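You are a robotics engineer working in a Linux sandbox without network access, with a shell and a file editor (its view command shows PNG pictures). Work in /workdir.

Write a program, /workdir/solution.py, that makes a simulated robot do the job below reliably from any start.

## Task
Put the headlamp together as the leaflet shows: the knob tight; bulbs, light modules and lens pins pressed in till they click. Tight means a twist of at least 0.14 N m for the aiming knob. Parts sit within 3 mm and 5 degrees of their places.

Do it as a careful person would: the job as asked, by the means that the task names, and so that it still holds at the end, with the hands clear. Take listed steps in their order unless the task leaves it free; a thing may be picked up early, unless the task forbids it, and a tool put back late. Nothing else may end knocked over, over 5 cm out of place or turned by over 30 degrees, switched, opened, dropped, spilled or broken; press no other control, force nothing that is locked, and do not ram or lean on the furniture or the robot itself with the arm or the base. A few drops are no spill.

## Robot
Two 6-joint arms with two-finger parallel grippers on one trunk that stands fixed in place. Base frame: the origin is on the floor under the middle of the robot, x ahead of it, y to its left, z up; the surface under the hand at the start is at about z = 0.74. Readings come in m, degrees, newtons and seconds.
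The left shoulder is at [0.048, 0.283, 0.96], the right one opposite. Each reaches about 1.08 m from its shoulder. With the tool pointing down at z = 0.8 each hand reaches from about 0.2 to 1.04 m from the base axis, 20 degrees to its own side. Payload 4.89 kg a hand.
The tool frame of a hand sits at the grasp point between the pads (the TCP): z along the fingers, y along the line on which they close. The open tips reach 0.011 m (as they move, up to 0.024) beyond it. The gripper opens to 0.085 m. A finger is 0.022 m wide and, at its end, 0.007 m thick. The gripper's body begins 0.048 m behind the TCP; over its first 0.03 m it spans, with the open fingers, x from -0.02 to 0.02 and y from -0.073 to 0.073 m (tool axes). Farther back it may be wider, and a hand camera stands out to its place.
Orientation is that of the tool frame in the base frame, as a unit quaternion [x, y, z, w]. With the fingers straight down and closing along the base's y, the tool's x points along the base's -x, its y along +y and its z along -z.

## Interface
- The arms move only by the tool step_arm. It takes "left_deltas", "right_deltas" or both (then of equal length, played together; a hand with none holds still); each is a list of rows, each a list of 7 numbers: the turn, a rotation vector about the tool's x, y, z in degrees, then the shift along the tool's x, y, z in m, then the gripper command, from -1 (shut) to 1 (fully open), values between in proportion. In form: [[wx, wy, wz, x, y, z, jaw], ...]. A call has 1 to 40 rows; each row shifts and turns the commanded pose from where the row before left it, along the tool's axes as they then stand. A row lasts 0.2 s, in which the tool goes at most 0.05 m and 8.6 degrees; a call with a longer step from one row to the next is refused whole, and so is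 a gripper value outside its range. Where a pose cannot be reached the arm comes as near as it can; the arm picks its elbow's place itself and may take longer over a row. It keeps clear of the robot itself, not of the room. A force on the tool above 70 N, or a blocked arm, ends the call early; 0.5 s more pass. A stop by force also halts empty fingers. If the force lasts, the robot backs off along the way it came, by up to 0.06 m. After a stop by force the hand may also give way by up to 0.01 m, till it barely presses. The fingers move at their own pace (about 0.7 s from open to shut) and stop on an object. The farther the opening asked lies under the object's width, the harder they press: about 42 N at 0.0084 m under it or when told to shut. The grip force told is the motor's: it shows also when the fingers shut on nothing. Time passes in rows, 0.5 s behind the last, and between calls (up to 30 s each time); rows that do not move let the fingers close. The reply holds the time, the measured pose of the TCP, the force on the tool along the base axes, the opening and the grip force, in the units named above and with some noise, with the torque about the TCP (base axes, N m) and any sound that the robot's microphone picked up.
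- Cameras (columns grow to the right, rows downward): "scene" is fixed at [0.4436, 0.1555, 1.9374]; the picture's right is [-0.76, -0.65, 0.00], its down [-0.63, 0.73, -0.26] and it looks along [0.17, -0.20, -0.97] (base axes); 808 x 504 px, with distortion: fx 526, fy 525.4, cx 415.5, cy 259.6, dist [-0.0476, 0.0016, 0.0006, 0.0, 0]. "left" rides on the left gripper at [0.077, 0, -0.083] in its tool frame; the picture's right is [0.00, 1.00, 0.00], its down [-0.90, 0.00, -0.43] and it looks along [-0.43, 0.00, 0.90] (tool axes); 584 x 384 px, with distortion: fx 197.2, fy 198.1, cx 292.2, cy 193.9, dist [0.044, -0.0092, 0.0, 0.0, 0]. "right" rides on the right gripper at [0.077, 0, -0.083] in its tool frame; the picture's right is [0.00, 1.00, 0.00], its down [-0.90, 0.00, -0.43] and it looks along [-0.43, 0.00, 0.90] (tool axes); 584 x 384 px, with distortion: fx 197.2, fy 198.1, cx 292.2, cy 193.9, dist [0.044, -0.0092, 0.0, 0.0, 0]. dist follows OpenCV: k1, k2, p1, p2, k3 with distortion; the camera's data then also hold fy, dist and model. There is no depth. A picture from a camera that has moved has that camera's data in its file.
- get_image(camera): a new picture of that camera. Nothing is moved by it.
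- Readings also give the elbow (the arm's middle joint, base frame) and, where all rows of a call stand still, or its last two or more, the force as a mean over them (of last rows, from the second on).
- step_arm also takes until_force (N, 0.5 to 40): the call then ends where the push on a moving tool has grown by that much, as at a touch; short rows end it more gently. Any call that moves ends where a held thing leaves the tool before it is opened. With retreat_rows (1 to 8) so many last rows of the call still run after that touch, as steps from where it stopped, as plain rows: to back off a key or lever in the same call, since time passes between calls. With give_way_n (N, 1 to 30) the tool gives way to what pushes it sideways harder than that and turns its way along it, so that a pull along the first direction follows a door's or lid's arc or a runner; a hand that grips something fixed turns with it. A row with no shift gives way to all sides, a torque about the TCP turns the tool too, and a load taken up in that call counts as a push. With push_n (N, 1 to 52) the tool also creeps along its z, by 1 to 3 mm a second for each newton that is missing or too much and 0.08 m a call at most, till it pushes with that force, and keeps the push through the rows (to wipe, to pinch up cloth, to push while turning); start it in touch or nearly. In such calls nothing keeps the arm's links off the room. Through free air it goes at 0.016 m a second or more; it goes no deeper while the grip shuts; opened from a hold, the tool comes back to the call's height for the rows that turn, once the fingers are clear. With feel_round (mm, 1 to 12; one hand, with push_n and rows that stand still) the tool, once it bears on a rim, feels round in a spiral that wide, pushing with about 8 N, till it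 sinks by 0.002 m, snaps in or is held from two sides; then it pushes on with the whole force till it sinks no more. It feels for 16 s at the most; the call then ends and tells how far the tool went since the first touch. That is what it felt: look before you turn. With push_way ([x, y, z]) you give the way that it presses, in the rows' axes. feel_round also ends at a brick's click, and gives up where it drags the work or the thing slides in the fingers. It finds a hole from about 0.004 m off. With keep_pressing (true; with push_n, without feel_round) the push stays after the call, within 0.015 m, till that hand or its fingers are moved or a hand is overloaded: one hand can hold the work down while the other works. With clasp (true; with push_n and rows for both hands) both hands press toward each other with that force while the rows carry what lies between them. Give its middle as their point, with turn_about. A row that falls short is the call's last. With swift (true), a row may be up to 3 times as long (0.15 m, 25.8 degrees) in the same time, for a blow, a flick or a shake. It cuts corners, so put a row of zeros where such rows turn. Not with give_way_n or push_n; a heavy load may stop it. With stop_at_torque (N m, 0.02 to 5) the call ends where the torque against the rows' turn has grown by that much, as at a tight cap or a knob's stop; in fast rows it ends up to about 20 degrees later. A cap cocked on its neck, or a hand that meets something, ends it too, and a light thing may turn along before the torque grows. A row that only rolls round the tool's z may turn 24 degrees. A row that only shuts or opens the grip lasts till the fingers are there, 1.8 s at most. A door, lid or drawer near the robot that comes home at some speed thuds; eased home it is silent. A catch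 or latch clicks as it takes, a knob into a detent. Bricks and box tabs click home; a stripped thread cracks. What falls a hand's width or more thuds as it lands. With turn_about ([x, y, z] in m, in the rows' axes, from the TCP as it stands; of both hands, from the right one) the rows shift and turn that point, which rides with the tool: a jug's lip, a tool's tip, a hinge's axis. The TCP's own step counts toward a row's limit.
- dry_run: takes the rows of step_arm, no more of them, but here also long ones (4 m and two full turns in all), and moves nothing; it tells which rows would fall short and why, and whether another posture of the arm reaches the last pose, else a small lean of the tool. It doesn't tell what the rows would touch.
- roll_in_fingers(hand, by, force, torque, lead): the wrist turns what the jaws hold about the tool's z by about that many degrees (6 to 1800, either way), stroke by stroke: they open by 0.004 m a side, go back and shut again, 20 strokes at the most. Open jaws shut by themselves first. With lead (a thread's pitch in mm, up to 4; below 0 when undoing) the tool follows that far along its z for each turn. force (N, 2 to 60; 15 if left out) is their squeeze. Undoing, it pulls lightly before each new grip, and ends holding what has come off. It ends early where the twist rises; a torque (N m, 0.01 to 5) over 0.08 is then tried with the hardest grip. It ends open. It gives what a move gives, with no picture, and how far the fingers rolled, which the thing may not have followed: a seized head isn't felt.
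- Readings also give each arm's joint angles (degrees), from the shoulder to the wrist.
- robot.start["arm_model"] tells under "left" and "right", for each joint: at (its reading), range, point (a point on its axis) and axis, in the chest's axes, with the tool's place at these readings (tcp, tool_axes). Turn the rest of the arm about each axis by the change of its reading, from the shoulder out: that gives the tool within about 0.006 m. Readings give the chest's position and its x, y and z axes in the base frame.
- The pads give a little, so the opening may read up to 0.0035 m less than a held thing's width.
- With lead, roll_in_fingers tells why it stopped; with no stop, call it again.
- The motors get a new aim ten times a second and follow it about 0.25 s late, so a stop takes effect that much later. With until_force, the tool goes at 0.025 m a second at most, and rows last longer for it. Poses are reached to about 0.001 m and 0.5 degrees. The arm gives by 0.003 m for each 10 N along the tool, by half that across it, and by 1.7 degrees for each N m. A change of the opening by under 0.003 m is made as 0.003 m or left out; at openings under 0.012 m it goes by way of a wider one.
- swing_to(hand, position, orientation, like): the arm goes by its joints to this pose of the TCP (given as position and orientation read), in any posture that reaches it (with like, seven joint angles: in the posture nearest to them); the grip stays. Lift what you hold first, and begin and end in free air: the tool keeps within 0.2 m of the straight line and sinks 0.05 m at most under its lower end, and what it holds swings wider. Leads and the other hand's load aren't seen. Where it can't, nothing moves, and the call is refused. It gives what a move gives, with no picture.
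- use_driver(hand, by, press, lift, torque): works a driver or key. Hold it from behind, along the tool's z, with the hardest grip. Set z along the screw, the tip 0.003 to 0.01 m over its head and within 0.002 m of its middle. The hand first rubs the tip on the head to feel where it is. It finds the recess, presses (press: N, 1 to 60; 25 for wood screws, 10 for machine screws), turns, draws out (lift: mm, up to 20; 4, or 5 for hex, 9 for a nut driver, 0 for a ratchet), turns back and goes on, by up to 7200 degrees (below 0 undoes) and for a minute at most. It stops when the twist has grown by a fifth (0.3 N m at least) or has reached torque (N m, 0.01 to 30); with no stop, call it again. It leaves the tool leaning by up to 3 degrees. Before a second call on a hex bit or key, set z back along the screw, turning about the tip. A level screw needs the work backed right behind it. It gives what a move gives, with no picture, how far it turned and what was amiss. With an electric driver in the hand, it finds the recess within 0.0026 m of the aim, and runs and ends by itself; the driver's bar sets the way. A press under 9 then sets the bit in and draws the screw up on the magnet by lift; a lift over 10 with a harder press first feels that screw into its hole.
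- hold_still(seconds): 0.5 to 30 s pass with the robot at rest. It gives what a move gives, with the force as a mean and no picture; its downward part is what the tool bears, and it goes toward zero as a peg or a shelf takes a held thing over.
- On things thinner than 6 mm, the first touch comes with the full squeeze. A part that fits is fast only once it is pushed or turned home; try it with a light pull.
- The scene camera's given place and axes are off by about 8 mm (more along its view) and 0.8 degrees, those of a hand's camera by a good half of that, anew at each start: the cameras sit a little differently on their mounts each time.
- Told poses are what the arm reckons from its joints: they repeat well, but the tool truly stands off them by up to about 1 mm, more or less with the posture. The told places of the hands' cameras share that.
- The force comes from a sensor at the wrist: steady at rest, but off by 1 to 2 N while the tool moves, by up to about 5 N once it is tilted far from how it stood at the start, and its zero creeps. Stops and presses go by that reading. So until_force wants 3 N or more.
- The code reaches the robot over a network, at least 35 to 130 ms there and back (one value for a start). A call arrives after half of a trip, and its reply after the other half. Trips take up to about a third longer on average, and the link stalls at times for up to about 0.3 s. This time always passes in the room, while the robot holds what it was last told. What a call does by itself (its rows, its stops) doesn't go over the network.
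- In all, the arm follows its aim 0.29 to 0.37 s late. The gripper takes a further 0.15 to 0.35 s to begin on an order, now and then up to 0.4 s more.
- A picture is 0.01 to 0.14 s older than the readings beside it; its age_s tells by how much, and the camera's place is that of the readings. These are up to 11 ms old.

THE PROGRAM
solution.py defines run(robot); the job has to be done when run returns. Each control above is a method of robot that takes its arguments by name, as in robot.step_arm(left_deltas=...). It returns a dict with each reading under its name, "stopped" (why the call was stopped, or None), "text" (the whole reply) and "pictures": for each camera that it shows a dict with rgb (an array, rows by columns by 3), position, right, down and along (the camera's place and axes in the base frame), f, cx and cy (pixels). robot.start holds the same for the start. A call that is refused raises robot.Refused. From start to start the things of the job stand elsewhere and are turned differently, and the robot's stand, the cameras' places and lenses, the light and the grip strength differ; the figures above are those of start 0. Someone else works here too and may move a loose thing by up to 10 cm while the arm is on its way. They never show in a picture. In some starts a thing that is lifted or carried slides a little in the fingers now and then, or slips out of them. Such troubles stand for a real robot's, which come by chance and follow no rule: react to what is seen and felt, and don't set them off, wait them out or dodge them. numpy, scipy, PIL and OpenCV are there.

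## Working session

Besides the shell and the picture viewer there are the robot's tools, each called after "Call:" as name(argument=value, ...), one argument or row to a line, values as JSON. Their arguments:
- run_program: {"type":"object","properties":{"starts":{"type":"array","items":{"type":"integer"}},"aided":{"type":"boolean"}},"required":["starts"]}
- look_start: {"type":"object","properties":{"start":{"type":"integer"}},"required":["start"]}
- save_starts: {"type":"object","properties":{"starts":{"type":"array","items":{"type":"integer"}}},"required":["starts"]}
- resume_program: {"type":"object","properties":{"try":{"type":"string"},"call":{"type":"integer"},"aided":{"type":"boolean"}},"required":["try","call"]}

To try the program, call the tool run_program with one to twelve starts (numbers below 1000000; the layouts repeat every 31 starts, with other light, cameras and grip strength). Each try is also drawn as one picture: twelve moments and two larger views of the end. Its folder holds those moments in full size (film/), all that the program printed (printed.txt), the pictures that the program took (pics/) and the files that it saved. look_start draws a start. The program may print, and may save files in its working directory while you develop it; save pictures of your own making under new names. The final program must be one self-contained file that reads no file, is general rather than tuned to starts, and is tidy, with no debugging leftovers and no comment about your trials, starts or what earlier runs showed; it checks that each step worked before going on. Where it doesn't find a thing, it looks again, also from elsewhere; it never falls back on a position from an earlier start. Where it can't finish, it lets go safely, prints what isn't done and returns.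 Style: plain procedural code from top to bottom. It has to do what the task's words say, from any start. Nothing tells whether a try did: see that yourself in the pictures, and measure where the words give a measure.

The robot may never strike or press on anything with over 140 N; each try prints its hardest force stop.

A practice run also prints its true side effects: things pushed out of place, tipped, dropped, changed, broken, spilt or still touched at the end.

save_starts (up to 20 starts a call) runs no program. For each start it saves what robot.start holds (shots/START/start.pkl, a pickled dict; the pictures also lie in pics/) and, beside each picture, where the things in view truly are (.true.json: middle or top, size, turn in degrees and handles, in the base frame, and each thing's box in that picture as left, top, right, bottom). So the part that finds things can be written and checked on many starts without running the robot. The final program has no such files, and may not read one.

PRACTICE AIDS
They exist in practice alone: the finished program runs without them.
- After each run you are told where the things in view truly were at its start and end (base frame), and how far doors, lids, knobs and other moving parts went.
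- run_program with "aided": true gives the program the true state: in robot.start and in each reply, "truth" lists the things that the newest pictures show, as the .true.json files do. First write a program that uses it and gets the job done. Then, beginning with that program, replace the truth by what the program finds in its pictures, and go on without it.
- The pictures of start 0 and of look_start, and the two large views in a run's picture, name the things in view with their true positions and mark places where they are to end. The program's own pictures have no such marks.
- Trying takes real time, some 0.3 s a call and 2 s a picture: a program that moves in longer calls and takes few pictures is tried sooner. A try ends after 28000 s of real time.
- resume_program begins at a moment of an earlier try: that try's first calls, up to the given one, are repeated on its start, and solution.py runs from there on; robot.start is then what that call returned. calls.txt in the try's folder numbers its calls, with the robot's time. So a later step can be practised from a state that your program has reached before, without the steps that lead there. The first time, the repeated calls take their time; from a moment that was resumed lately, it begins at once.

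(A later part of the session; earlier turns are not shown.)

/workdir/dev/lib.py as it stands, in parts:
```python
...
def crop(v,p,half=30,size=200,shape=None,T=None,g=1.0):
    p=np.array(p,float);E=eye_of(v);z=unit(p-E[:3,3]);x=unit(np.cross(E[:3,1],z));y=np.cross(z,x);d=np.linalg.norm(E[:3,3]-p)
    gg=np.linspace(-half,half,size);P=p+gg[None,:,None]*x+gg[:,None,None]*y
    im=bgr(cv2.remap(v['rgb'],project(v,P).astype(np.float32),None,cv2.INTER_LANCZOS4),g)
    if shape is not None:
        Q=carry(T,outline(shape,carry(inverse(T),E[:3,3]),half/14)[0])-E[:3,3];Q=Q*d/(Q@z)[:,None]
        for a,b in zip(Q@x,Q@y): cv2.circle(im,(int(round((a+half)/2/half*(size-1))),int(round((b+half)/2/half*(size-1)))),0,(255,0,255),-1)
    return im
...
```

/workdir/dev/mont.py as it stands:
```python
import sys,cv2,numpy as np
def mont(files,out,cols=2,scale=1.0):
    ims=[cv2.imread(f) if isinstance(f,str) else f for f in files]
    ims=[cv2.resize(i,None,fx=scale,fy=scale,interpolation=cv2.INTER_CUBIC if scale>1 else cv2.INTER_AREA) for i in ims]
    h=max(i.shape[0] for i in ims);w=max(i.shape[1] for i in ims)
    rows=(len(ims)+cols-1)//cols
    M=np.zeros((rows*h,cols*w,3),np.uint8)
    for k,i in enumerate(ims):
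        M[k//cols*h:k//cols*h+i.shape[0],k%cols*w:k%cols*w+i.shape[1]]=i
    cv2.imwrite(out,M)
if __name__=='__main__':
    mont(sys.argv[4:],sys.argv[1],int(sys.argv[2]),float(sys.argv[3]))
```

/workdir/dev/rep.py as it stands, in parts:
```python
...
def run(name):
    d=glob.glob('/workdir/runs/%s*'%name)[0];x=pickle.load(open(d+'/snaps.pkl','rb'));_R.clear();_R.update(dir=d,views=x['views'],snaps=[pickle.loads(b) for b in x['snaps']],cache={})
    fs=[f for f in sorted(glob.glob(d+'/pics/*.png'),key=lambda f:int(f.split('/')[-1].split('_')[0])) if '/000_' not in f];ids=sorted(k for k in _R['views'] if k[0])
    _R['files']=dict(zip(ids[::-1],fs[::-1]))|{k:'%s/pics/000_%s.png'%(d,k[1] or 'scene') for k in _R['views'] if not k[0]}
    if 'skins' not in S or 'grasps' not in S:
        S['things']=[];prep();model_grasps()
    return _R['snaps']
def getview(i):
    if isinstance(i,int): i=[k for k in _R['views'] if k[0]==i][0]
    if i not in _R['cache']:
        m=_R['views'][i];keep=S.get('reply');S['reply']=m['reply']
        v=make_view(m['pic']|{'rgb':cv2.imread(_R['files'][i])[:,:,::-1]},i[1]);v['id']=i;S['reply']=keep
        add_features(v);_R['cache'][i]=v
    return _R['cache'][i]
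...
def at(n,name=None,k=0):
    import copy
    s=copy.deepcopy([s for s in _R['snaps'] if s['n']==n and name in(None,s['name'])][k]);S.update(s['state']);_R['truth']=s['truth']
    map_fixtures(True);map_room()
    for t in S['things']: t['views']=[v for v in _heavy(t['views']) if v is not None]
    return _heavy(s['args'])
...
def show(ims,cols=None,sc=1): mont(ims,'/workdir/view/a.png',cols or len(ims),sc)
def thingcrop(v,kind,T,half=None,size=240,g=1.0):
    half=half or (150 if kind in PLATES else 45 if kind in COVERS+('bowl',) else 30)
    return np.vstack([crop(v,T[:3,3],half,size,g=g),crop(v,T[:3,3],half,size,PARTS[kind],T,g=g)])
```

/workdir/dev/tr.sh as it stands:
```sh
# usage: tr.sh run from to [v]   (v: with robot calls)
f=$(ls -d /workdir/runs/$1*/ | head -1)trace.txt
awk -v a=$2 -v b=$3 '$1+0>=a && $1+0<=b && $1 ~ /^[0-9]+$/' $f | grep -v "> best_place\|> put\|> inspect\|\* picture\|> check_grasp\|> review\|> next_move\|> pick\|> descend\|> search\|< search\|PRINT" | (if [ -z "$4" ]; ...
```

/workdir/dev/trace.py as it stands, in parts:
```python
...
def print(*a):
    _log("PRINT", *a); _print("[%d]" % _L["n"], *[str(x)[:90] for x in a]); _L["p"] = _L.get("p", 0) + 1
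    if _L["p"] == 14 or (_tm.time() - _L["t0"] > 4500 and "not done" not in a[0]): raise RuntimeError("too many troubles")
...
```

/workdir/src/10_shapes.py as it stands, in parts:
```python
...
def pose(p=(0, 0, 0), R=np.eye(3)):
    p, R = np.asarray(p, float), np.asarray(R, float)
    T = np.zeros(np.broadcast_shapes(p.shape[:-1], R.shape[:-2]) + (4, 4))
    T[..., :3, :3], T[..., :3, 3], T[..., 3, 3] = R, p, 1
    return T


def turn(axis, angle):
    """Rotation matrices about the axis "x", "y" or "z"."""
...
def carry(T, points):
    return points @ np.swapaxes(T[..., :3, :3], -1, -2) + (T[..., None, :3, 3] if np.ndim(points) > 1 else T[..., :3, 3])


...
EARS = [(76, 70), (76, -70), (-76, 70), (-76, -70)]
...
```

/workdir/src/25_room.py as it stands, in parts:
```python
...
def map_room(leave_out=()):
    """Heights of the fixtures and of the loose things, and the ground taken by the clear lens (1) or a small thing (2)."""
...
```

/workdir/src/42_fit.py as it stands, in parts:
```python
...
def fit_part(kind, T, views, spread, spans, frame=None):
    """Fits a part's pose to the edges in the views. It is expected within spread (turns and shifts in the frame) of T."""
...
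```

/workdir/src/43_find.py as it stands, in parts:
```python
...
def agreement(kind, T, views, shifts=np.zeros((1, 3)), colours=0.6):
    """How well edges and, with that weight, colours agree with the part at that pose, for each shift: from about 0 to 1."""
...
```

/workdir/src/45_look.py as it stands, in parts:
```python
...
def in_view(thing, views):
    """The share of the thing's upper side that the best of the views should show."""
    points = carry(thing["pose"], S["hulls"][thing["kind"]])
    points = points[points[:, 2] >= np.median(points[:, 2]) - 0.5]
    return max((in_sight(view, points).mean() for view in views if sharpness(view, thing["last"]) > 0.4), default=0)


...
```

```bash
cd /workdir; W=260 bash dev/tr.sh 018_start6 803 900 v | grep -v "\. [lr] [0-9]" | head -70; echo; W=260 bash dev/tr.sh 018_start14 640 960 v | grep -i "feel_round\|push_n\|descend\|!\|do_step\|< put\|inspect" | head -90
```

```text
803 . r {'n': 2, 'push_n': 6, 'feel_round': 3} -> [ 79.8 -70.1 107.4] lean 0.5 w15.7 F [0.1 0.2 1.5] it sank and bears again, or is held from two sides; 
804 ! put the lens pin stopped 15.0 mm over its place
804 < best_place [ 76. -70. 61.5] t0 y0 final True tool [ 81. -70. 92.4] t180 y180
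809 . r {'n': 19, 'until_force': 4.5} -> [ 80.5 -69.9 108.1] lean 0.2 w15.7 F [-0.6 0.6 1.2] TOUCH's line, as far along as the tool got
809 < descend True 15.7
810 . r {'n': 2, 'push_n': 6, 'feel_round': 4} -> [ 80.5 -69.3 107.4] lean 1.0 w15.7 F [-0.2 -0.6 0.3] it sank and bears again, or is held from two sides; 
811 ! put the lens pin stopped 15.0 mm over its place
811 > set_down 
811 < best_place [-170. -95. 12.4] t50 y180 final False tool [-190.5 -95. 36.1] t130 y0
816 . r {'n': 23, 'until_force': 4.5} -> [-190.8 -95.1 34.9] lean 50.4 w15.7 F [-1.5 -0.9 0. ] TOUCH's line, as far along as the tool got
816 < descend True -1.2
818 < put False lens pin#18 [-170. -95. 12.4] t50 y180 s0.62 <err [-87.8 74.9 6.4] tilt 76>
822 < review lens pin#18 [-169.2 -94.8 6.8] t76 y179 s0.73 <err [-87. 75.1 0.8] tilt 76>
822 < next_move lens pin cost 4.6 right g[17.7 0. 20.7] lean 60.0 w16 tool [-185. -94.5 29. ] t164 y-1; targets [0. 3.6 3.6 3.6 3.6]
827 . r {'n': 15, 'until_force': 4.5} -> [-184.7 -94.9 29.4] lean 16.1 w31.6 F [-0.9 -0.7 0.3] 
827 < descend False 0.5
830 < pick lens pin#18 [-169.3 -94.7 6.7] t76 y180 s0.73 <err [-87.1 75.1 0.7] tilt 76>
830 < best_place [-205. -220. 19.] t0 y0 final False tool [-187.3 -220. 39.7] t120 y180
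835 . r {'n': 16, 'until_force': 4.5} -> [-187.6 -219.8 40.3] lean 60.3 w15.7 F [0.4 0.7 2.1] TOUCH's line, as far along as the tool got
835 < descend True 0.6
837 < put False lens pin#18 [-205. -220. 19.] t0 y0 s0.73 <err [-122.8 -50.1 13. ] tilt 76>
837 < next_move lens pin cost 1.1 right g[ 5. 0. 30.9] lean -0.0 w16 tool [-200. -220. 49.9] t180 y180; targets [0]
843 . r {'n': 15, 'until_force': 4.5} -> [-200.8 -218.9 49.3] lean 0.3 w31.6 F [ 0. -0.6 -0.2] 
843 < descend False -0.6
848 < pick lens pin#18 [-206.1 -219.5 19. ] t0 y0 s0.73 <err [-124. -49.6 13. ] tilt 76>
848 < best_place [ 76. -70. 61.5] t0 y0 final True tool [ 81. -70. 92.4] t180 y180
855 . r {'n': 19, 'until_force': 4.5} -> [ 81.3 -70. 107.6] lean 0.3 w15.7 F [-0.1 0.4 0.5] TOUCH's line, as far along as the tool got
855 < descend True 15.2
856 . r {'n': 2, 'push_n': 6, 'feel_round': 3} -> [ 79.4 -70.8 107.1] lean 0.7 w15.7 F [-1.8 0.9 0.1] it sank and bears again, or is held from two sides; 
857 ! put the lens pin stopped 14.7 mm over its place
857 < best_place [ 76. -70. 61.5] t0 y0 final True tool [ 81. -70. 92.4] t180 y180
864 . r {'n': 19, 'until_force': 4.5} -> [ 80.9 -70.2 107.7] lean 0.3 w15.7 F [ 0.2 -0.7 1.1] TOUCH's line, as far along as the tool got
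864 < descend True 15.3
865 . r {'n': 2, 'push_n': 6, 'feel_round': 4} -> [ 80.8 -71. 107.1] lean 1.0 w15.7 F [-0.6 1.8 1. ] it sank and bears again, or is held from two sides; 
866 ! put the lens pin stopped 14.7 mm over its place
866 > set_down 
866 < best_place [-170. -95. 12.4] t50 y180 final False tool [-190.5 -95. 36.1] t130 y0
873 . r {'n': 23, 'until_force': 4.5} -> [-190. -94.3 34.6] lean 50.6 w15.7 F [-1.1 -0.6 1.2] TOUCH's line, as far along as the tool got
873 < descend True -1.5
875 < put False lens pin#18 [-170. -95. 12.4] t50 y180 s0.73 <err [-87.8 74.9 6.4] tilt 76>
879 < review lens pin#17 [-257. 17.3 8. ] t90 y-151 s0.71 <err [ 0.3 0.3 -0. ] tilt 90>
879 < next_move lens pin cost 5.8 right g[15.3 0. 27. ] lean 30.0 w16 tool [-280.7 4.4 23.3] t120 y29; targets [0. 3.6 3.6 3.6 3.6]
882 ! pick the lens pin is not where it was
887 < review lens pin#17 [-257. 17.1 8. ] t90 y-151 s0.78 <err [ 0.3 0.1 -0. ] tilt 90>
887 < next_move lens pin cost 5.8 right g[15.3 0. 27. ] lean 30.0 w16 tool [-280.8 4.2 23.3] t120 y29; targets [0. 3.6 3.6 3.6 3.6]
890 ! pick the lens pin is not where it was
895 < review lens pin#16 [ -82.2 -169.7 6.8] t76 y155 s0.61 <err [0. 0.2 0.8] tilt 76>
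895 < next_move lens pin cost 4.8 right g[14.6 0. 25.7] lean 30.0 w16 tool [-101.6 -160.7 27.1] t134 y-25; targets [0. 3.6 3.6 3.6 3.6]
898 ! pick the lens pin is not where it was

646 < descend True -0.3
648 < put False lens pin#15 [-205. -220. 19.] t0 y0 s0.64 <err [-0.2 -0.2 1. ] tilt 0>
654 < descend False 0.6
663 < descend True 15.1
664 . r {'n': 2, 'push_n': 6, 'feel_round': 3} -> [ 80.5 70.4 101.3] lean 1.0 w15.5 F [-0.4 0.2 0.8] it sank and bears again, or is held from two sides; 
665 . r {'n': 8, 'push_n': 16} -> [80.5 70.2 95. ] lean 0.9 w15.5 F [-4.2 -1.7 15.8] heard: snap
667 < put True lens pin#15 [76. 70. 61.5] t0 y0 s0.64 <err [ 0.7 -0.1 -1.5] tilt 1>
667 < do_step None
667 > do_step lens pin [ 76. -70. 61.5]
677 < descend False 0.2
684 < descend True 0.0
686 < put False lens pin#16 [-170. 130. 8.] t90 y180 s0.66 <err [ 1.7 -2.2 0. ] tilt 90>
699 < descend False -0.5
708 < descend True 6.0
709 . r {'n': 2, 'push_n': 6, 'feel_round': 3} -> [-191.7 -221. 45.9] lean 29.2 w16.0 F [6.6 4.2 4. ] 
711 < put False lens pin#16 [-205. -220. 19.] t0 y0 s0.80 <err [1.8 0.8 1. ] tilt 0>
715 < descend False -0.1
721 < descend True 15.4
722 . r {'n': 2, 'push_n': 6, 'feel_round': 3} -> [ 77.3 -69.3 106.2] lean 1.6 w15.5 F [ 7.5 -4.4 6.8] 
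723 ! put the lens pin stopped 13.7 mm over its place
727 < descend True 21.6
728 . r {'n': 2, 'push_n': 6, 'feel_round': 4} -> [ 78.3 -71.6 103.8] lean 1.0 w15.5 F [0.7 0.7 0.3] it sank and bears again, or is held from two sides; 
729 . r {'n': 8, 'push_n': 16} -> [ 78.8 -71.5 100.3] lean 1.1 w15.5 F [-3.6 -0.5 16.3] 
730 . r {'n': 8, 'push_n': 28} -> [ 80.1 -71.1 97.5] lean 1.2 w15.5 F [ 0.8 1. 28.4] 
731 . r {'n': 8, 'push_n': 40} -> [ 80.7 -71.1 92.6] lean 0.8 w15.5 F [-0.9 -0.6 41.1] heard: snap
733 < put True lens pin#16 [ 76. -70. 61.5] t0 y0 s0.80 <err [ 0.7 -0.1 -1.5] tilt 2>
733 < do_step None
733 > do_step lens pin [-76. 70. 61.5]
745 < descend True 1.4
750 ! pick the fingers shut to 0 mm, not on the lens pin
764 < descend False -0.6
773 < descend True 2.1
775 < put False lens pin#17 [-170. 130. 8.] t90 y180 s0.53 <err [-6.3 -0.2 2. ] tilt 76>
787 < descend False 0.7
796 < descend True -0.1
798 < put False lens pin#17 [-205. -220. 19.] t0 y0 s0.71 <err [ 0.8 -1.2 1. ] tilt 0>
805 < descend False -1.0
816 < descend True 22.6
817 . r {'n': 2, 'push_n': 6, 'feel_round': 3} -> [-81.6 71.8 101.9] lean 0.1 w16.0 F [ 0.5 -0.2 0.5] it sank and bears again, or is held from two sides; 
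818 . r {'n': 8, 'push_n': 16} -> [-81.6 71.2 94.7] lean 0.1 w16.0 F [-3.2 -2.3 11.1] heard: snap
820 < put True lens pin#17 [-76. 70. 61.5] t0 y0 s0.71 <err [ 0.7 -0.1 -1.5] tilt 1>
820 < do_step None
820 > do_step lens pin [-76. -70. 61.5]
830 < descend False 1.2
842 < descend True 0.6
844 < put False lens pin#18 [-170. 130. 8.] t90 y180 s0.67 <err [-93.3 59.9 -55. ] tilt 1>
855 < descend False 1.0
862 < descend True 6.3
863 . r {'n': 2, 'push_n': 6, 'feel_round': 3} -> [-190.6 -220.8 45.7] lean 29.5 w15.5 F [0. 1.7 0.7] it sank and bears again, or is held from two sides; 
865 < put False lens pin#18 [-205. -220. 19.] t0 y0 s0.80 <err [0.8 0.8 1. ] tilt 0>
870 < descend False -0.9
879 < descend True 15.7
880 . r {'n': 2, 'push_n': 6, 'feel_round': 3} -> [-77.2 -70.3 107.6] lean 0.5 w15.5 F [-0.9 0.9 0.4] it sank and bears again, or is held from two sides; 
881 ! put the lens pin stopped 15.1 mm over its place
885 < descend True 22.1
886 . r {'n': 2, 'push_n': 6, 'feel_round': 4} -> [-79.5 -66.4 112.2] lean 0.3 w15.5 F [-0.1 2.1 4.1] 
887 ! put the lens pin stopped 19.7 mm over its place
893 < descend True 4.9
895 < put False lens pin#18 [-170. 130. 12.4] t50 y180 s0.80 <err [29.7 0.8 -2.6] tilt 180>
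908 < descend True 0.0
909 . l {'n': 5, 'push_n': 5} -> [-188.3 129. 55.5] lean 0.4 w0.0 F [-1.9 -0.8 5.1] 
925 < descend True -0.0
926 . l {'n': 5, 'push_n': 5} -> [-190.7 128.2 55.6] lean 0.2 w0.0 F [-2.1 -1. 5.1] 
942 < descend True 0.0
943 . l {'n': 5, 'push_n': 5} -> [-188. 129.3 55.4] lean 0.4 w0.0 F [-2.3 -1. 5. ] 
953 ! next_move the lens pin cannot be taken where it lies
953 ! next_move the lens pin cannot be taken where it lies
953 ! next_move the lens pin cannot be taken where it lies
953 ! next_move the lens pin cannot be taken where it lies
953 ! next_move the lens pin cannot be taken where it lies
953 ! next_move the lens pin cannot be taken where it lies
953 ! next_move the lens pin cannot be taken where it lies
```

```bash
cd /workdir; cat dev/lib.py | head -60; W=200 bash dev/tr.sh 018_start6 660 696 v | head -30; grep -n "picture" runs/018_start6/trace.txt | awk '{print $2}' | tr '\n' ' ' | tail -c 400; ls runs/018_start6 runs/018_start6/film
```

```text
import glob,pickle,sys,time,json,os
sys.path.insert(0,'/workdir/dev')
from mont import mont
for f in sorted(glob.glob('/workdir/src/[0-8]*.py')): exec(compile(open(f).read(),f,'exec'))
np.set_printoptions(precision=2,suppress=True,linewidth=170)
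def init(start):
    S.clear();S['reply']=dict(start);S['things']=[];S['views']=[]
    for h in SIDE:
        S[h]={'mount':pose(),'zoom':1,'errors':np.zeros(11),'jaw':85,'parked':False,'parking':False}
    return [make_view(p,c if c in SIDE else None) for c,p in start['pictures'].items()]
def fake(h,T,w):
    S['reply'][h+'_position']=T[:3,3]/1000;S['reply'][h+'_orientation']=Rotation.from_matrix(T[:3,:3]).as_quat();S['reply'][h+'_opening']=w/1000
LOGS={int(f.split('start')[-1].split('/')[0]):f for f in sorted(glob.glob('/workdir/runs/01[456]_*/log.pkl'))}
def load(n):
    d=pickle.load(open(LOGS[n],'rb'));V0=init(d['start']);S['bench']=d['bench']
    for h in SIDE: S[h]['bench']=S['bench']
    V=[]
    for e in d['log']:
        if e['hand']: fake(e['hand'],e['told'],e['opening'])
        v=make_view(e['pic'],e['hand']);v['tag']=e['tag'];v['args']=e.get('args');V.append(v)
    return V0,V
def truth(n):
    out={}
    for f in glob.glob(f'/workdir/shots/{n%31}/pics/000_*.true.json'):
        d=json.load(open(f))
        for t in (d if isinstance(d,list) else d.get('things',d.get('truth',[]))): out[t['name']+str(t['centre'])]=t
    return out
def bgr(a,g=.75): return (255*np.clip(a,0,1)**g).astype(np.uint8)[:,:,::-1].copy()
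def ortho(v,x0,x1,y0,y1,z,res):
    xs,ys=np.arange(x1,x0,-res),np.arange(y1,y0,-res);uv=project(v,grid(xs,ys,[z])).reshape(len(xs),len(ys),2).astype(np.float32)
    return cv2.remap(v['rgb'],uv,None,cv2.INTER_CUBIC),cv2.remap(v['free'],uv,None,cv2.INTER_NEAREST)
def draw(v,shape,T,im,scale,col=(0,255,0),o=(0,0)):
    P,_=outline(shape,carry(inverse(T),eye_of(v)[:3,3]),2)
    for u in (project(v,carry(T,P))+.5-o)*scale-.5:
        if abs(u).max()<1e4: cv2.circle(im,tuple(int(round(a)) for a in u),0,col,-1)
    return im
def loadc(n):
    V0,V=load(n);c=pickle.load(open('/workdir/dev/cal.pkl','rb'))[n];S.update(c);S['views']=[v for v in V0+V if v['hand']];return V0,V
def truth_bench(n):
    B=inverse(S['right']['bench']);y0=np.degrees(np.arctan2(B[1,0],B[0,0]));out=[]
    for t in truth(n).values(): out.append((t['name'],carry(B,np.array(t['centre'])*1000.),t['yaw']+y0,t['tilt']))
    return out
def crop(v,p,half=30,size=200,shape=None,T=None,g=1.0):
    p=np.array(p,float);E=eye_of(v);z=unit(p-E[:3,3]);x=unit(np.cross(E[:3,1],z));y=np.cross(z,x);d=np.linalg.norm(E[:3,3]-p)
    gg=np.linspace(-half,half,size);P=p+gg[None,:,None]*x+gg[:,None,None]*y
    im=bgr(cv2.remap(v['rgb'],project(v,P).astype(np.float32),None,cv2.INTER_LANCZOS4),g)
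    if shape is not None:
        Q=carry(T,outline(shape,carry(inverse(T),E[:3,3]),half/14)[0])-E[:3,3];Q=Q*d/(Q@z)[:,None]
        for a,b in zip(Q@x,Q@y): cv2.circle(im,(int(round((a+half)/2/half*(size-1))),int(round((b+half)/2/half*(size-1)))),0,(255,0,255),-1)
    return im
def near_views(p,k,V=None):
    p=np.array(p,float);vs=[v for v in (V or S['views']) if in_sight(v,p[None]+[0,0,8])[0]]
    return sorted(vs,key=lambda v:np.linalg.norm(eye_of(v)[:3,3]-p))[:k]
def prep():
    map_fixtures(True);map_room()
def prep():
    map_fixtures(True);map_room()
    if not os.path.exists('/tmp/parts.pkl') or os.path.getmtime('/tmp/parts.pkl')<max(os.path.getmtime('/workdir/src/10_shapes.py'),os.path.getmtime('/workdir/src/25_room.py')):
        model_parts();pickle.dump({k:S[k] for k in('skins','hulls','spots')},open('/tmp/parts.pkl','wb'))
    S.update(pickle.load(open('/tmp/parts.pkl','rb')))
660 . l 17 -> [-124. 200.8 164.4] lean 0.3 w85.3 F [ 0.9 0. -1.6] 
662 . l 14 -> [ 69.2 209.5 164.6] lean 0.5 w85.3 F [ 0.4 0. -1.1] 
664 . l 14 -> [-124.3 400.2 163.2] lean 0.3 w85.3 F [ 0.1 0.7 -0.2] 
666 . l 14 -> [ 70.1 378.9 164.5] lean 0.4 w85.3 F [-0.2 0.8 -1.1] 
668 . l 18 -> [-375. 637.5 312.5] lean 0.5 w85.3 F [0.4 0.5 0. ] 
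669 . r 18 -> [ 161.9 -399.7 170.1] lean 0.1 w85.3 F [ 0.3 0.4 -0.3] 
671 . r 7 -> [ 80.2 -352.1 171.8] lean 35.2 w85.3 F [-0.2 0.1 0. ] 
672 < review clear lens#14 [ 118.4 -373.6 24.8] t5 y-179 s0.67 <err [ 0.5 0.1 -0.2] tilt 5>
672 < next_move clear lens cost 0.4 right g[-80. -70. 5.1] lean -0.0 w24 tool [ 40.4 -444.9 37.4] t175 y-179; targets [0]
673 . r 9 -> [ 40.5 -445. 100.3] lean 5.2 w39.7 F [-0.6 0.3 0. ] 
674 . r 4 -> [ 40.8 -444.8 78.8] lean 5.5 w39.7 F [0. 0.1 1.6] 
676 . r 1 -> [ 40.9 -444.8 78.8] lean 5.5 w39.7 F [ 0.4 -0.1 1.4] 
677 . r 1 -> [ 40. -445.7 79.9] lean 5.4 w39.7 F [0.9 1. 0.1] 
678 . r 1 -> [ 40.8 -444.7 79.9] lean 5.5 w39.7 F [ 0.4 0.5 -0.3] 
679 . r {'n': 15, 'until_force': 4.5} -> [ 39.3 -444.5 37.6] lean 5.0 w39.7 F [0.3 0.7 0.5] 
679 < descend False 0.2
680 . r 1 -> [ 40.2 -444.8 36.9] lean 5.6 w39.7 F [0.2 0.4 0.5] 
681 . r 1 -> [ 40. -444.9 38. ] lean 5.6 w39.7 F [0. 0.7 0.4] 
682 . r 1 -> [ 40.1 -444.7 37.1] lean 5.3 w39.7 F [0.1 0.3 0.6] 
683 . r 1 -> [ 40. -444.7 37.1] lean 5.3 w24.1 F [-0.7 -0.2 0.6] 
684 . r 4 -> [ 39.6 -444.9 48.8] lean 5.1 w24.1 F [ 0.1 0.7 -1.4] 
684 < pick clear lens#14 [ 118.4 -373.6 24.8] t5 y-179 s0.67 <err [ 0.5 0.1 -12.2] tilt 5>
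684 < best_place [ 0. 0. 77.] t0 y0 final True tool [-80. -70. 82.1] t180 y180
685 . r 4 -> [ 40.1 -445.5 87.5] lean 5.4 w24.1 F [-0.1 -0.2 -2. ] 
686 . r 16 -> [-79.5 -69.1 118.7] lean 0.3 w24.1 F [ 0.2 -0.1 -1.3] 
687 . r 3 -> [-79.9 -69.8 105.7] lean 0.3 w24.1 F [-0.2 0. -1.6] 
688 < check_grasp g[-80.4 -69.9 4.8] lean 0.7 <err [ 1.1 -0.3 1.5] tilt 1>
688 < best_place [ 0. 0. 77.] t0 y0 final True tool [-80.4 -69.9 81.8] t179 y-180
689 . r 1 -> [-80.3 -70.1 105.8] lean 0.7 w24.1 F [-0.1 0.8 -1.7] 
690 . r {'n': 14, 'until_force': 4.5} -> [-80. -70.2 83.1] lean 0.7 w24.1 F [ 2.1 1.5 -2.4] TOUCH's line, as far along as the tool got
459 478 480 482 495 504 506 508 510 512 522 528 530 532 534 536 549 554 556 558 560 562 575 581 583 585 587 589 600 606 608 610 612 614 624 633 635 638 640 642 644 646 648 650 652 654 656 659 661 663 665 667 670 672 675 688 694 696 699 701 704 719 742 744 747 750 752 755 758 760 763 766 768 771 774 776 779 793 820 822 825 839 877 879 882 885 887 890 893 895 898 901 903 906 909 911 914 917 919 922 runs/018_start6:
calls.txt
film
film.png
pics
printed.txt
snaps.pkl
solution.py
trace.txt

runs/018_start6/film:
00_0s.png
01_40s.png
02_81s.png
03_154s.png
04_344s.png
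05_490s.png
06_679s.png
07_940s.png
08_1290s.png
09_1509s.png
10_1769s.png
11_1990s.png
```

```bash
cd /workdir; cat src/40_views.py
```

```text
# ---------------------------------------------------------------- pictures

# How far off may be: the camera's turn and shift on its mount, its zoom, the bench's shift and turn.
ARM_SPREAD = np.array([0.6, 0.6, 0.6, 4, 4, 8, 0.004, 30, 30, 0.3, 3])


def camera_pose(picture):
    axes = np.array([picture["right"], picture["down"], picture["along"]], float).T
    return pose(np.array(picture["position"]) * 1000, Rotation.from_matrix(axes).as_matrix())


def make_view(picture, hand):
    """An undistorted picture with the pixels marked that the hand itself leaves free."""
    K = np.array([[picture["f"], 0, picture["cx"]], [0, picture["fy"], picture["cy"]], [0, 0, 1]], float)
    height, width = picture["rgb"].shape[:2]
    u, v = cv2.initUndistortRectifyMap(K, np.array(picture["dist"], float), None, K, (width, height), cv2.CV_32FC1)
    rgb = cv2.remap(picture["rgb"].astype(np.float32) / 255, u, v, cv2.INTER_CUBIC, borderMode=cv2.BORDER_REPLICATE)
    view = {"hand": hand, "K": K, "rgb": np.clip(rgb, 0.004, 1), "told": camera_pose(picture)}
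    free = ((u > 1) & (u < width - 2) & (v > 1) & (v < height - 2)).astype(np.uint8)
    if hand:
        view["tool"] = pose(told_tool(hand)[:3, 3], (view["told"] @ inverse(CAMERA_MOUNT))[:3, :3])
        y, z = opening(hand) / 2, tip(opening(hand))
        blocks = [grid([-12, 12], [y - 0.5, y + 8], [z - 38, z + 1]), grid([-9, 9], [y, y + 14], [z - 38, z - 5]),
                  grid([-15, 15], [y - 1, y + 34], [z - 56, z - 37]), grid([-9, 9], [y + 20, 69], [-95, z - 48]),
                  np.r_[grid([-21, 21], [y - 1, y + 15], [z - 44]), grid([-21, 21], [5, 22], [-85])],
                  grid([-17, 17], [0, 30], [-100, -47])]
        mount = CAMERA_MOUNT @ S[hand]["mount"]
        for block in blocks:
            for side in (-1, 1):
                corners = pixels(K, carry(inverse(mount), block * [1, side, 1]))
                cv2.fillConvexPoly(free, cv2.convexHull(np.round(corners).astype(np.int32)), 0)
        free = cv2.erode(free, np.ones((5, 5), np.uint8))
    view["free"] = free
    view["smooth"] = cv2.GaussianBlur(view["rgb"], (0, 0), 0.7)
    return view


def eye_of(view):
    """The camera's pose in the bench frame, by the present calibration."""
    if not view["hand"]:
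        return inverse(S["bench"]) @ view["told"]
    arm = S[view["hand"]]
    return inverse(arm["bench"]) @ view["tool"] @ CAMERA_MOUNT @ arm["mount"]


def pixels(K, points):
    return points[..., :2] / np.maximum(points[..., 2:], 1) * [K[0, 0], K[1, 1]] + K[:2, 2]


def project(view, points):
    zoom = S[view["hand"]]["zoom"] if view["hand"] else 1
    return pixels(view["K"], carry(inverse(eye_of(view)), points) * [zoom, zoom, 1])


def sample(image, uv, outside=0):
    flat = uv.reshape(-1, 2).astype(np.float32)
    flat = np.r_[flat, np.zeros((200 - len(flat) % 200, 2), np.float32)].reshape(-1, 200, 2)
    values = cv2.remap(image, flat, None, cv2.INTER_LINEAR, borderValue=(outside,) * 4)
    return values.reshape(-1, *image.shape[2:])[:uv[..., 0].size].reshape(uv.shape[:-1] + image.shape[2:])


def find_bench(views):
    """Sets the bench frame roughly, by the two wooden boards and the dark housing. Tells how well they matched."""
    S["bench"] = pose([0, 0, 740])
    for hand in SIDE:
        S[hand]["bench"] = S["bench"]
    xs, ys = np.arange(0, 1400, 5), np.arange(-1200, 1200, 5)
    cells = grid(xs, ys, [18])
    sums, weights = np.zeros((len(cells), 2)), np.full(len(cells), 0.3)
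    for view in views:
        rgb = view["smooth"] / np.median(view["smooth"][view["free"] > 0], axis=0)
        red, green, blue = rgb.transpose(2, 0, 1)
        wood = np.clip((red - blue) / (red + blue) / 0.2, 0, 1) * (abs(2 * green - red - blue) < 0.4 * (red - blue))
        light = rgb.mean(2) / np.percentile(rgb.mean(2)[view["free"] > 0], 75)
        uv = project(view, cells)
        seen = sample(view["free"], uv)
        sums += seen[:, None] * sample(np.dstack([wood, np.clip((0.65 - light) / 0.2, 0, 1)]).astype(np.float32), uv)
        weights += seen
    maps = (sums / weights[:, None]).reshape(len(xs), len(ys), 2).astype(np.float32)
    offsets = np.arange(-450, 451, 5)
    best = (-1, None)
    for yaw in np.arange(-90, 90, 1.5):
        points = grid(offsets, offsets, [15]) @ turn("z", yaw)
        score = 0
        for shape, channel in (([LEFT_BOARD[0]], 0), ([RIGHT_BOARD[0]], 0), ([HOUSING[1]], 1)):
            d = depth(shape, points).reshape(len(offsets), -1)
            inside, around = d < 0, (d > 3) & (d < 30)
            kernel = (inside / inside.sum() - around / around.sum()).astype(np.float32)
            score = score + cv2.filter2D(maps[..., channel], -1, kernel, borderType=cv2.BORDER_CONSTANT) / 3
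        i, j = np.unravel_index(score.argmax(), score.shape)
        if score[i, j] > best[0]:
            best = (score[i, j], pose([xs[i], ys[j], 740], turn("z", yaw)))
    S["bench"] = S["left"]["bench"] = S["right"]["bench"] = best[1]
    return best[0]


def match_edges(view, shape, T, span, step):
    """For points on the shape's outline: the points, normals in the picture, places of the nearest edges, and weights."""
    eye = eye_of(view)
    points, ways = outline(shape, carry(inverse(T), eye[:3, 3]), step)
    world = carry(T, points)
    uv = project(view, world)
    along = unit(project(view, carry(T, points + ways)) - uv)
    normal = along[:, ::-1] * [1, -1]
    s = np.arange(-span - 2, span + 2.01, 0.5)
    lines = uv[:, None] + s[:, None] * normal[:, None]
    profile = sum(sample(view["smooth"], lines + k * along[:, None]) for k in (-0.8, 0, 0.8)) / 3
    slope = np.linalg.norm(profile[:, 2:] - profile[:, :-2], axis=2)
    contrast = slope / np.sqrt(np.linalg.norm(profile[:, 1:-1], axis=2) + 1e-4)
    peak = (slope[:, 1:-1] >= slope[:, :-2]) & (slope[:, 1:-1] > slope[:, 2:])
    merit = np.sqrt(contrast[:, 1:-1]) * peak * np.exp(-0.5 * (s[2:-2] / (0.6 * span + 0.5)) ** 2)
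    rows, i = np.arange(len(uv)), merit.argmax(1) + 1
    before, at, after = slope[rows, i - 1], slope[rows, i], slope[rows, i + 1]
    offset = np.clip(s[i + 1] + 0.25 * (before - after) / np.minimum(before - 2 * at + after, -1e-9), -span, span)
    weight = np.clip((contrast[rows, i] - 0.012) / 0.03, 0, 1) * (merit.max(1) > 0)
    weight *= sample(view["free"], uv) * (carry(inverse(eye), world)[:, 2] > 30)
    keep = weight > 0
    return points[keep], normal[keep], ((uv * normal).sum(1) + offset)[keep], weight[keep]


def robust_step(residuals, weight, spread, start, scale):
    """One robust Gauss-Newton step; the unknowns stand at start and are expected within spread of zero."""
    n = len(spread)
    r = residuals(np.zeros(n))
    J = np.array([(residuals(d) - r) / 0.02 for d in np.diag(spread) * 0.02]).T
    x = np.zeros(n)
    for _ in range(8):
        w = weight / (1 + ((r + J @ x) / scale) ** 2)
        x = -np.linalg.solve(J.T @ (J * w[:, None]) + np.eye(n), J.T @ (w * r) + start / spread)
    return x * spread, r + J @ x


def fit_arm(hand, views, errors, spans, step):
    """Fits the camera's mount and the bench's place in this arm's reckoning to the fixtures; with the misfit in pixels."""
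    arm = S[hand]

    def apply(x):
        arm["errors"], arm["mount"], arm["zoom"] = x, pose(x[3:6], twist(x[:3])), 1 + x[6]
        arm["bench"] = S["bench"] @ pose(x[7:10], turn("z", x[10]))

    def residuals(dx):
        apply(errors + dx)
        return np.concatenate([(project(view, m[0]) * m[1]).sum(1) - m[2] for view, m in matches])

    for span in spans:
        apply(errors)
        matches = [(view, match_edges(view, shape, pose(), span, step)) for view in views for shape in FIXTURES]
        dx, misfit = robust_step(residuals, np.concatenate([m[3] for _, m in matches]), ARM_SPREAD, errors, span / 5)
        errors = errors + dx
    apply(errors)
    return np.minimum(abs(misfit), 1).mean(), errors


def calibrate(hand, tries):
    """Fits an arm to all its views, from several first guesses."""
    views = [view for view in S["views"] if view["hand"] == hand]
    random = np.random.default_rng(0)
    best = (np.inf, S[hand]["errors"])
    guesses = [best[1], np.r_[np.zeros(7), S[OTHER[hand]]["errors"][7:]]]
    for attempt in range(tries):
        scatter = random.normal(size=11) * [0.2, 0.2, 0.2, 2, 2, 5, 0, 3, 3, 0, 0.7]
        guess = guesses[attempt] if attempt < 2 else scatter + best[1] * (attempt % 2)
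        best = min(best, fit_arm(hand, views, guess, (8, 6, 4, 3, 2), 10), key=lambda fit: fit[0])
    return fit_arm(hand, views, best[1], (3, 2, 1.5), 4)[0]
```

```bash
cd /workdir; cat > /tmp/a.py <<'E'
exec(open('/workdir/dev/rep.py').read())
run('018_start6');at(696,'do_step')
v=getview(675);T=pose([118.4,-373.6,24.8],turn('z',0))
args=at(672,'pick');T=args[0]['pose']
ims=[crop(v,carry(T,np.array([x,y,-10.5])),22,300,g=.6) for x,y in EARS]
at(696,'do_step')
for c in (694,696):
    v=getview(c);ims+=[crop(v,[x,y,66],22,300,g=.6) for x,y in EARS]
show(ims,4)
E
python3 /tmp/a.py
```

```text
(no output)
```

View /workdir/view/a.png

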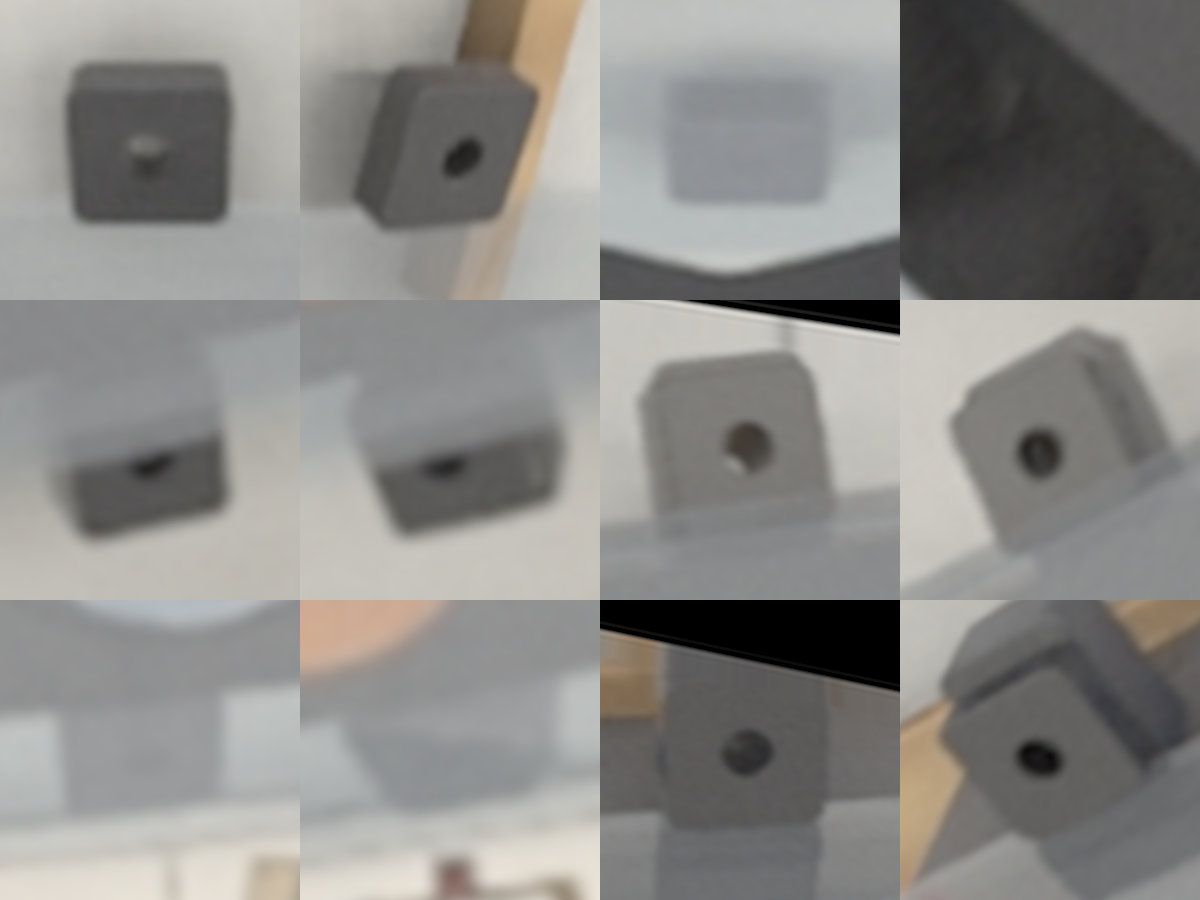

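```bash
cd /workdir; cat > /tmp/a.py <<'E'
exec(open('/workdir/dev/rep.py').read())
run('018_start6');ims=[]
for c,p in ((744,747),(760,763),(701,704),(776,779)):
    a=at(c,'pick');t=a[0];v=getview(p);map_room([t])
    f=fit_part(t['kind'],t['pose'],[v]+t['views'],[0.3,0.3,3,2,2,0.3],(3,2,1.5))
    print(c,in_view(t,[v]),agreement(t['kind'],f,[v],colours=0.1),agreement(t['kind'],t['pose'],[v],colours=0.1),agreement(t['kind'],f,[v],colours=0),f[:3,3]-t['pose'][:3,3])
    ims.append(thingcrop(v,t['kind'],f))
show(ims)
E
python3 /tmp/a.py
```

```text
744 1.0 [0.] [0.] [0.91] [ 0.24  0.01 -0.12]
760 1.0 [0.] [0.] [0.83] [0.   0.05 0.13]
701 1.0 [0.6] [0.59] [0.61] [-0.05  0.06 -0.14]
776 1.0 [0.59] [0.58] [0.59] [ 0.2   0.36 -0.11]
```

View /workdir/view/a.png

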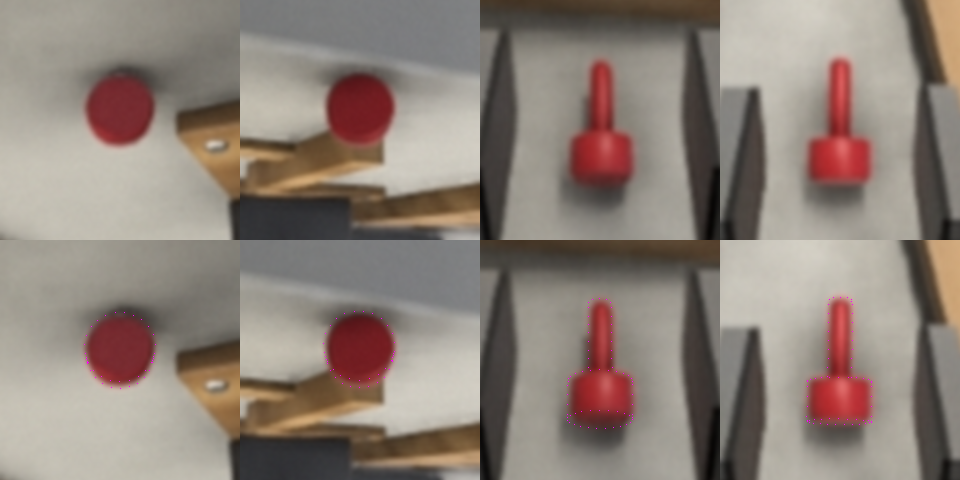

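```bash
cd /workdir; W=200 bash dev/tr.sh 018_start8 38 56 v; echo; W=200 bash dev/tr.sh 018_start5 440 486 | head -30; echo;  W=200 bash dev/tr.sh 018_start13 490 530 | head -24; echo; W=200 bash dev/tr.sh 018_start14 733 752 v| head -40
```

```text
38 < review knob#0 [-127. -162.7 10. ] t180 y-179 s0.41 
38 < next_move knob cost 10.3 right g[-12.7 0. -16.8] lean -135.0 w26 tool [-134.8 -152.7 26.8] t135 y-52; targets [0. 3. 3. 7.3 6.7 6.7 6.9 6.9 6.7 6.7 7.3 7.6 7.1 6.7 6.7 6.9 6.9 6.7 7.4]
39 . r 29 -> [-134.7 -153.5 71.9] lean 45.1 w38.4 F [ 0.3 -0.3 -1. ] 
40 . r 1 -> [-134.3 -152.7 68.9] lean 44.8 w38.4 F [ 0.3 -0.6 -1.2] 
42 . r 1 -> [-134.3 -152.6 69. ] lean 45.5 w38.4 F [ 0.7 -0.4 -1.3] 
43 . r 1 -> [-135.5 -152.5 68.9] lean 45.1 w38.4 F [ 0.9 -0.5 -1.3] 
44 . r 1 -> [-134.7 -152.5 69. ] lean 44.8 w38.4 F [ 0.9 -0.2 -1.1] 
45 . r {'n': 15, 'until_force': 4.5} -> [-134.8 -152.5 27. ] lean 45.1 w38.4 F [ 0.6 -0.4 -0.9] 
45 < descend False 0.2
46 . r 1 -> [-134.8 -152.5 27.1] lean 45.1 w26.0 F [ 0.3 -0.3 -0.9] 
47 . r 4 -> [-134.5 -152.4 38.5] lean 45.1 w26.0 F [-0.2 0. -1.7] 
47 < pick knob#0 [-127. -162.6 10. ] t180 y-179 s0.41 
47 < best_place [-170. 225. 31.] t90 y45 final False tool [-181.9 213.1 43.7] t135 y45
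48 . r 4 -> [-134.8 -152.6 76.5] lean 45.1 w26.0 F [ 0.5 -0.1 -1.4] 
49 . r 18 -> [-180.7 213.2 76.2] lean 44.7 w26.0 F [ 0. -1.1 0. ] 
50 . r 3 -> [-181.7 213.1 63.3] lean 45.0 w26.0 F [ 0.1 -0.5 0.9] 
51 < check_grasp g[-11.4 0.1 -13.1] lean -136.1 
51 ! best_place the knob cannot be put anywhere as it is held
51 ! put the knob cannot be put anywhere as it is held
51 > set_down 
51 ! best_place the knob cannot be put anywhere as it is held
51 ! put the knob cannot be put anywhere as it is held
51 ! set_down the knob cannot be put anywhere as it is held
51 > set_down 
51 ! best_place the knob cannot be put anywhere as it is held
51 ! put the knob cannot be put anywhere as it is held
51 ! set_down the knob cannot be put anywhere as it is held
51 > set_down 
51 ! best_place the knob cannot be put anywhere as it is held
51 ! put the knob cannot be put anywhere as it is held
51 ! set_down the knob cannot be put anywhere as it is held
51 > set_down 
51 ! best_place the knob cannot be put anywhere as it is held
51 ! put the knob cannot be put anywhere as it is held
51 ! set_down the knob cannot be put anywhere as it is held
51 > set_down 
51 ! best_place the knob cannot be put anywhere as it is held
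51 ! put the knob cannot be put anywhere as it is held
51 ! set_down the knob cannot be put anywhere as it is held
51 > set_down 
51 ! best_place the knob cannot be put anywhere as it is held
51 ! put the knob cannot be put anywhere as it is held
51 ! set_down the knob cannot be put anywhere as it is held
51 > set_down 
51 ! best_place the knob cannot be put anywhere as it is held
51 ! put the knob cannot be put anywhere as it is held
51 ! set_down the knob cannot be put anywhere as it is held
51 > set_down 
51 ! best_place the knob cannot be put anywhere as it is held
51 ! put the knob cannot be put anywhere as it is held
51 ! set_down the knob cannot be put anywhere as it is held
51 > finish 
51 > set_down 
51 ! best_place the knob cannot be put anywhere as it is held
51 ! put the knob cannot be put anywhere as it is held
51 ! set_down the knob cannot be put anywhere as it is held

441 < review mod#6 [-88.4 8.5 7. ] t90 y126 s0.64 <err [ 0.7 -0.7 0. ] tilt 90>
446 < review mod#6 [-88.8 8.6 7. ] t90 y126 s0.58 <err [ 0.4 -0.6 0. ] tilt 90>
446 < next_move DRAG left [-91.8 12.8 37.9] t180 y180 [ 0. 10. 0.]
446 > drag 
454 < descend True 0.3
461 < review mod#6 [-89.4 18.3 7. ] t90 y125 s0.63 <err [-0.2 0.1 0. ] tilt 90>
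466 < review mod#6 [-89.2 18.4 7. ] t90 y126 s0.62 <err [-0.1 0.2 0. ] tilt 90>
466 < next_move DRAG left [-92.3 22.6 37.9] t180 y180 [ -0. -10. 0.]
466 > drag 
473 < descend True 0.3
480 < review mod#6 [-88.8 9.4 7. ] t90 y126 s0.61 <err [0.4 0.2 0. ] tilt 90>
485 < review mod#6 [-88.7 9.5 7. ] t90 y126 s0.59 <err [0.5 0.3 0. ] tilt 90>
485 ! next_move the mod cannot be taken where it lies
485 ! next_move the mod cannot be taken where it lies
485 ! next_move the mod cannot be taken where it lies
485 ! next_move the mod cannot be taken where it lies
485 ! next_move the mod cannot be taken where it lies
485 ! next_move the mod cannot be taken where it lies
485 ! next_move the mod cannot be taken where it lies
485 ! next_move the mod cannot be taken where it lies
485 ! next_move the mod cannot be taken where it lies
485 > finish 

493 < review mod#6 [-94.3 -1. 7. ] t90 y70 s0.67 <err [-0. 0.1 -0. ] tilt 90>
499 < review mod#6 [-94.5 -0.9 7. ] t90 y70 s0.67 <err [-0.3 0.2 0. ] tilt 90>
503 < review mask#13 [-175.3 0. 16.6] t0 y0 s0.69 <err [-0. 0.1 0.6] tilt 0>
507 < review amber cover#12 [-217.9 96.1 26.5] t0 y7 s0.86 <err [ 0.3 0.2 -0.5] tilt 0>
507 < next_move amber cover cost 0.2 right g[ 0. 0. 13.5] lean -0.0 w58 tool [-217.9 96. 40. ] t180 y-16; targets [0 0]
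507 < next_move amber cover cost 0.2 right g[ 0. 0. 13.5] lean -0.0 w58 tool [-217.9 96. 40. ] t180 y-16; targets [0 0]
507 < next_move amber cover cost 0.2 right g[ 0. 0. 13.5] lean -0.0 w58 tool [-217.9 96. 40. ] t180 y-16; targets [0 0]
513 < descend False 0.4
518 < pick amber cover#12 [-217.8 96. 26. ] t0 y7 s0.86 <err [ 0.4 0.2 -12. ] tilt 0>
518 < best_place [-170. 225. 25.5] t0 y0 final False tool [-170. 225. 39.] t180 y-20
522 < check_grasp g[-0.9 -0. 13.5] lean -0.5 <err [-0.3 0.5 0. ] tilt 1>
522 < best_place [-170. 225. 25.5] t0 y0 final False tool [-169.2 224.7 39. ] t179 y-20
524 < descend True -0.2
526 < put False amber cover#12 [-170. 225. 25.5] t0 y0 s0.86 <err [ 0.3 -0.9 -0.5] tilt 0>
526 ! next_move the mask cannot be taken where it lies
526 ! next_move the mask cannot be taken where it lies
526 ! next_move the mask cannot be taken where it lies
526 ! next_move the mask cannot be taken where it lies
526 ! next_move the mask cannot be taken where it lies
526 ! next_move the mask cannot be taken where it lies
526 ! next_move the mask cannot be taken where it lies
526 ! next_move the mask cannot be taken where it lies
526 ! next_move the mask cannot be taken where it lies
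526 ! next_move the mask cannot be taken where it lies

733 . r 6 -> [ 78. -72.2 115.2] lean 1.1 w22.4 F [ 0.5 0.4 -0.9] 
733 < put True lens pin#16 [ 76. -70. 61.5] t0 y0 s0.80 <err [ 0.7 -0.1 -1.5] tilt 2>
733 < do_step None
733 > do_step lens pin [-76. 70. 61.5]
734 . r 1 -> [ 78.2 -72.2 125.1] lean 1.1 w22.4 F [ 0.6 0.2 -0.8] 
735 . r 5 -> [ 143.5 -120.8 88.1] lean 0.2 w85.3 F [ 0.2 0.5 -0.4] 
737 . r 12 -> [ 131.7 -113.1 96.3] lean 31.4 w85.3 F [ 0.8 -0.5 -0.9] 
738 < review lens pin#17 [ 87.6 -120.6 8. ] t90 y23 s0.60 <err [ 0.4 -0.7 0.1] tilt 90>
738 < next_move lens pin cost 11.2 right g[-23.4 0. 8. ] lean -90.0 w16 tool [ 96.5 -121.3 31.1] t170 y-157; targets [0. 3.6 3.6 3.6 3.6 8.3 8.6 8.6 8.6 8.7 8.7 8.7 8.5 8.9 8.7 8.9 8.9 8.9 9.2 8.9]
739 . r 8 -> [ 97.4 -121.6 117. ] lean 10.0 w25.6 F [ 0.7 0.1 -0.8] 
740 . r 5 -> [ 95.9 -121.1 72.9] lean 10.0 w25.6 F [ 0.2 -0.3 -0.6] 
742 . r 1 -> [ 96. -121.2 73. ] lean 10.2 w25.6 F [ 0.3 0. -0.3] 
743 . r 1 -> [ 97.1 -121.5 73.2] lean 10.0 w25.6 F [ 0.1 0. -0.5] 
744 . r 1 -> [ 97.1 -121.6 73.3] lean 10.0 w25.6 F [ 0.4 0. -0.6] 
745 . r {'n': 15, 'until_force': 4.5} -> [ 96.9 -121.5 32.7] lean 10.1 w25.6 F [ 1.5 -0.7 0.1] TOUCH's line, as far along as the tool got
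745 < descend True 1.4
746 . r 1 -> [ 96.2 -120.8 34. ] lean 10.1 w25.2 F [ 1.8 -0.7 -0.2] 
747 . r 1 -> [ 95.9 -121.5 33.2] lean 10.0 w25.6 F [ 2. -0.7 0.5] 
748 . r 1 -> [ 96.3 -121.2 33.3] lean 9.9 w25.6 F [ 1.3 -0.2 0.1] 
749 . r 1 -> [ 96.9 -121.5 39. ] lean 9.8 w0.0 F [-2.3 -1.8 10.3] 
750 . r 1 -> [ 97.1 -121.4 38.5] lean 9.8 w22.8 F [ 0.3 0.2 -0.9] 
750 ! pick the fingers shut to 0 mm, not on the lens pin
751 . r 6 -> [ 96.3 -121.2 112.1] lean 9.8 w22.8 F [ 0.2 -0.2 -0.6] 
752 . r 4 -> [136.1 -92.5 98.7] lean 0.4 w85.3 F [ 0.3 0.4 -0.3] 
```

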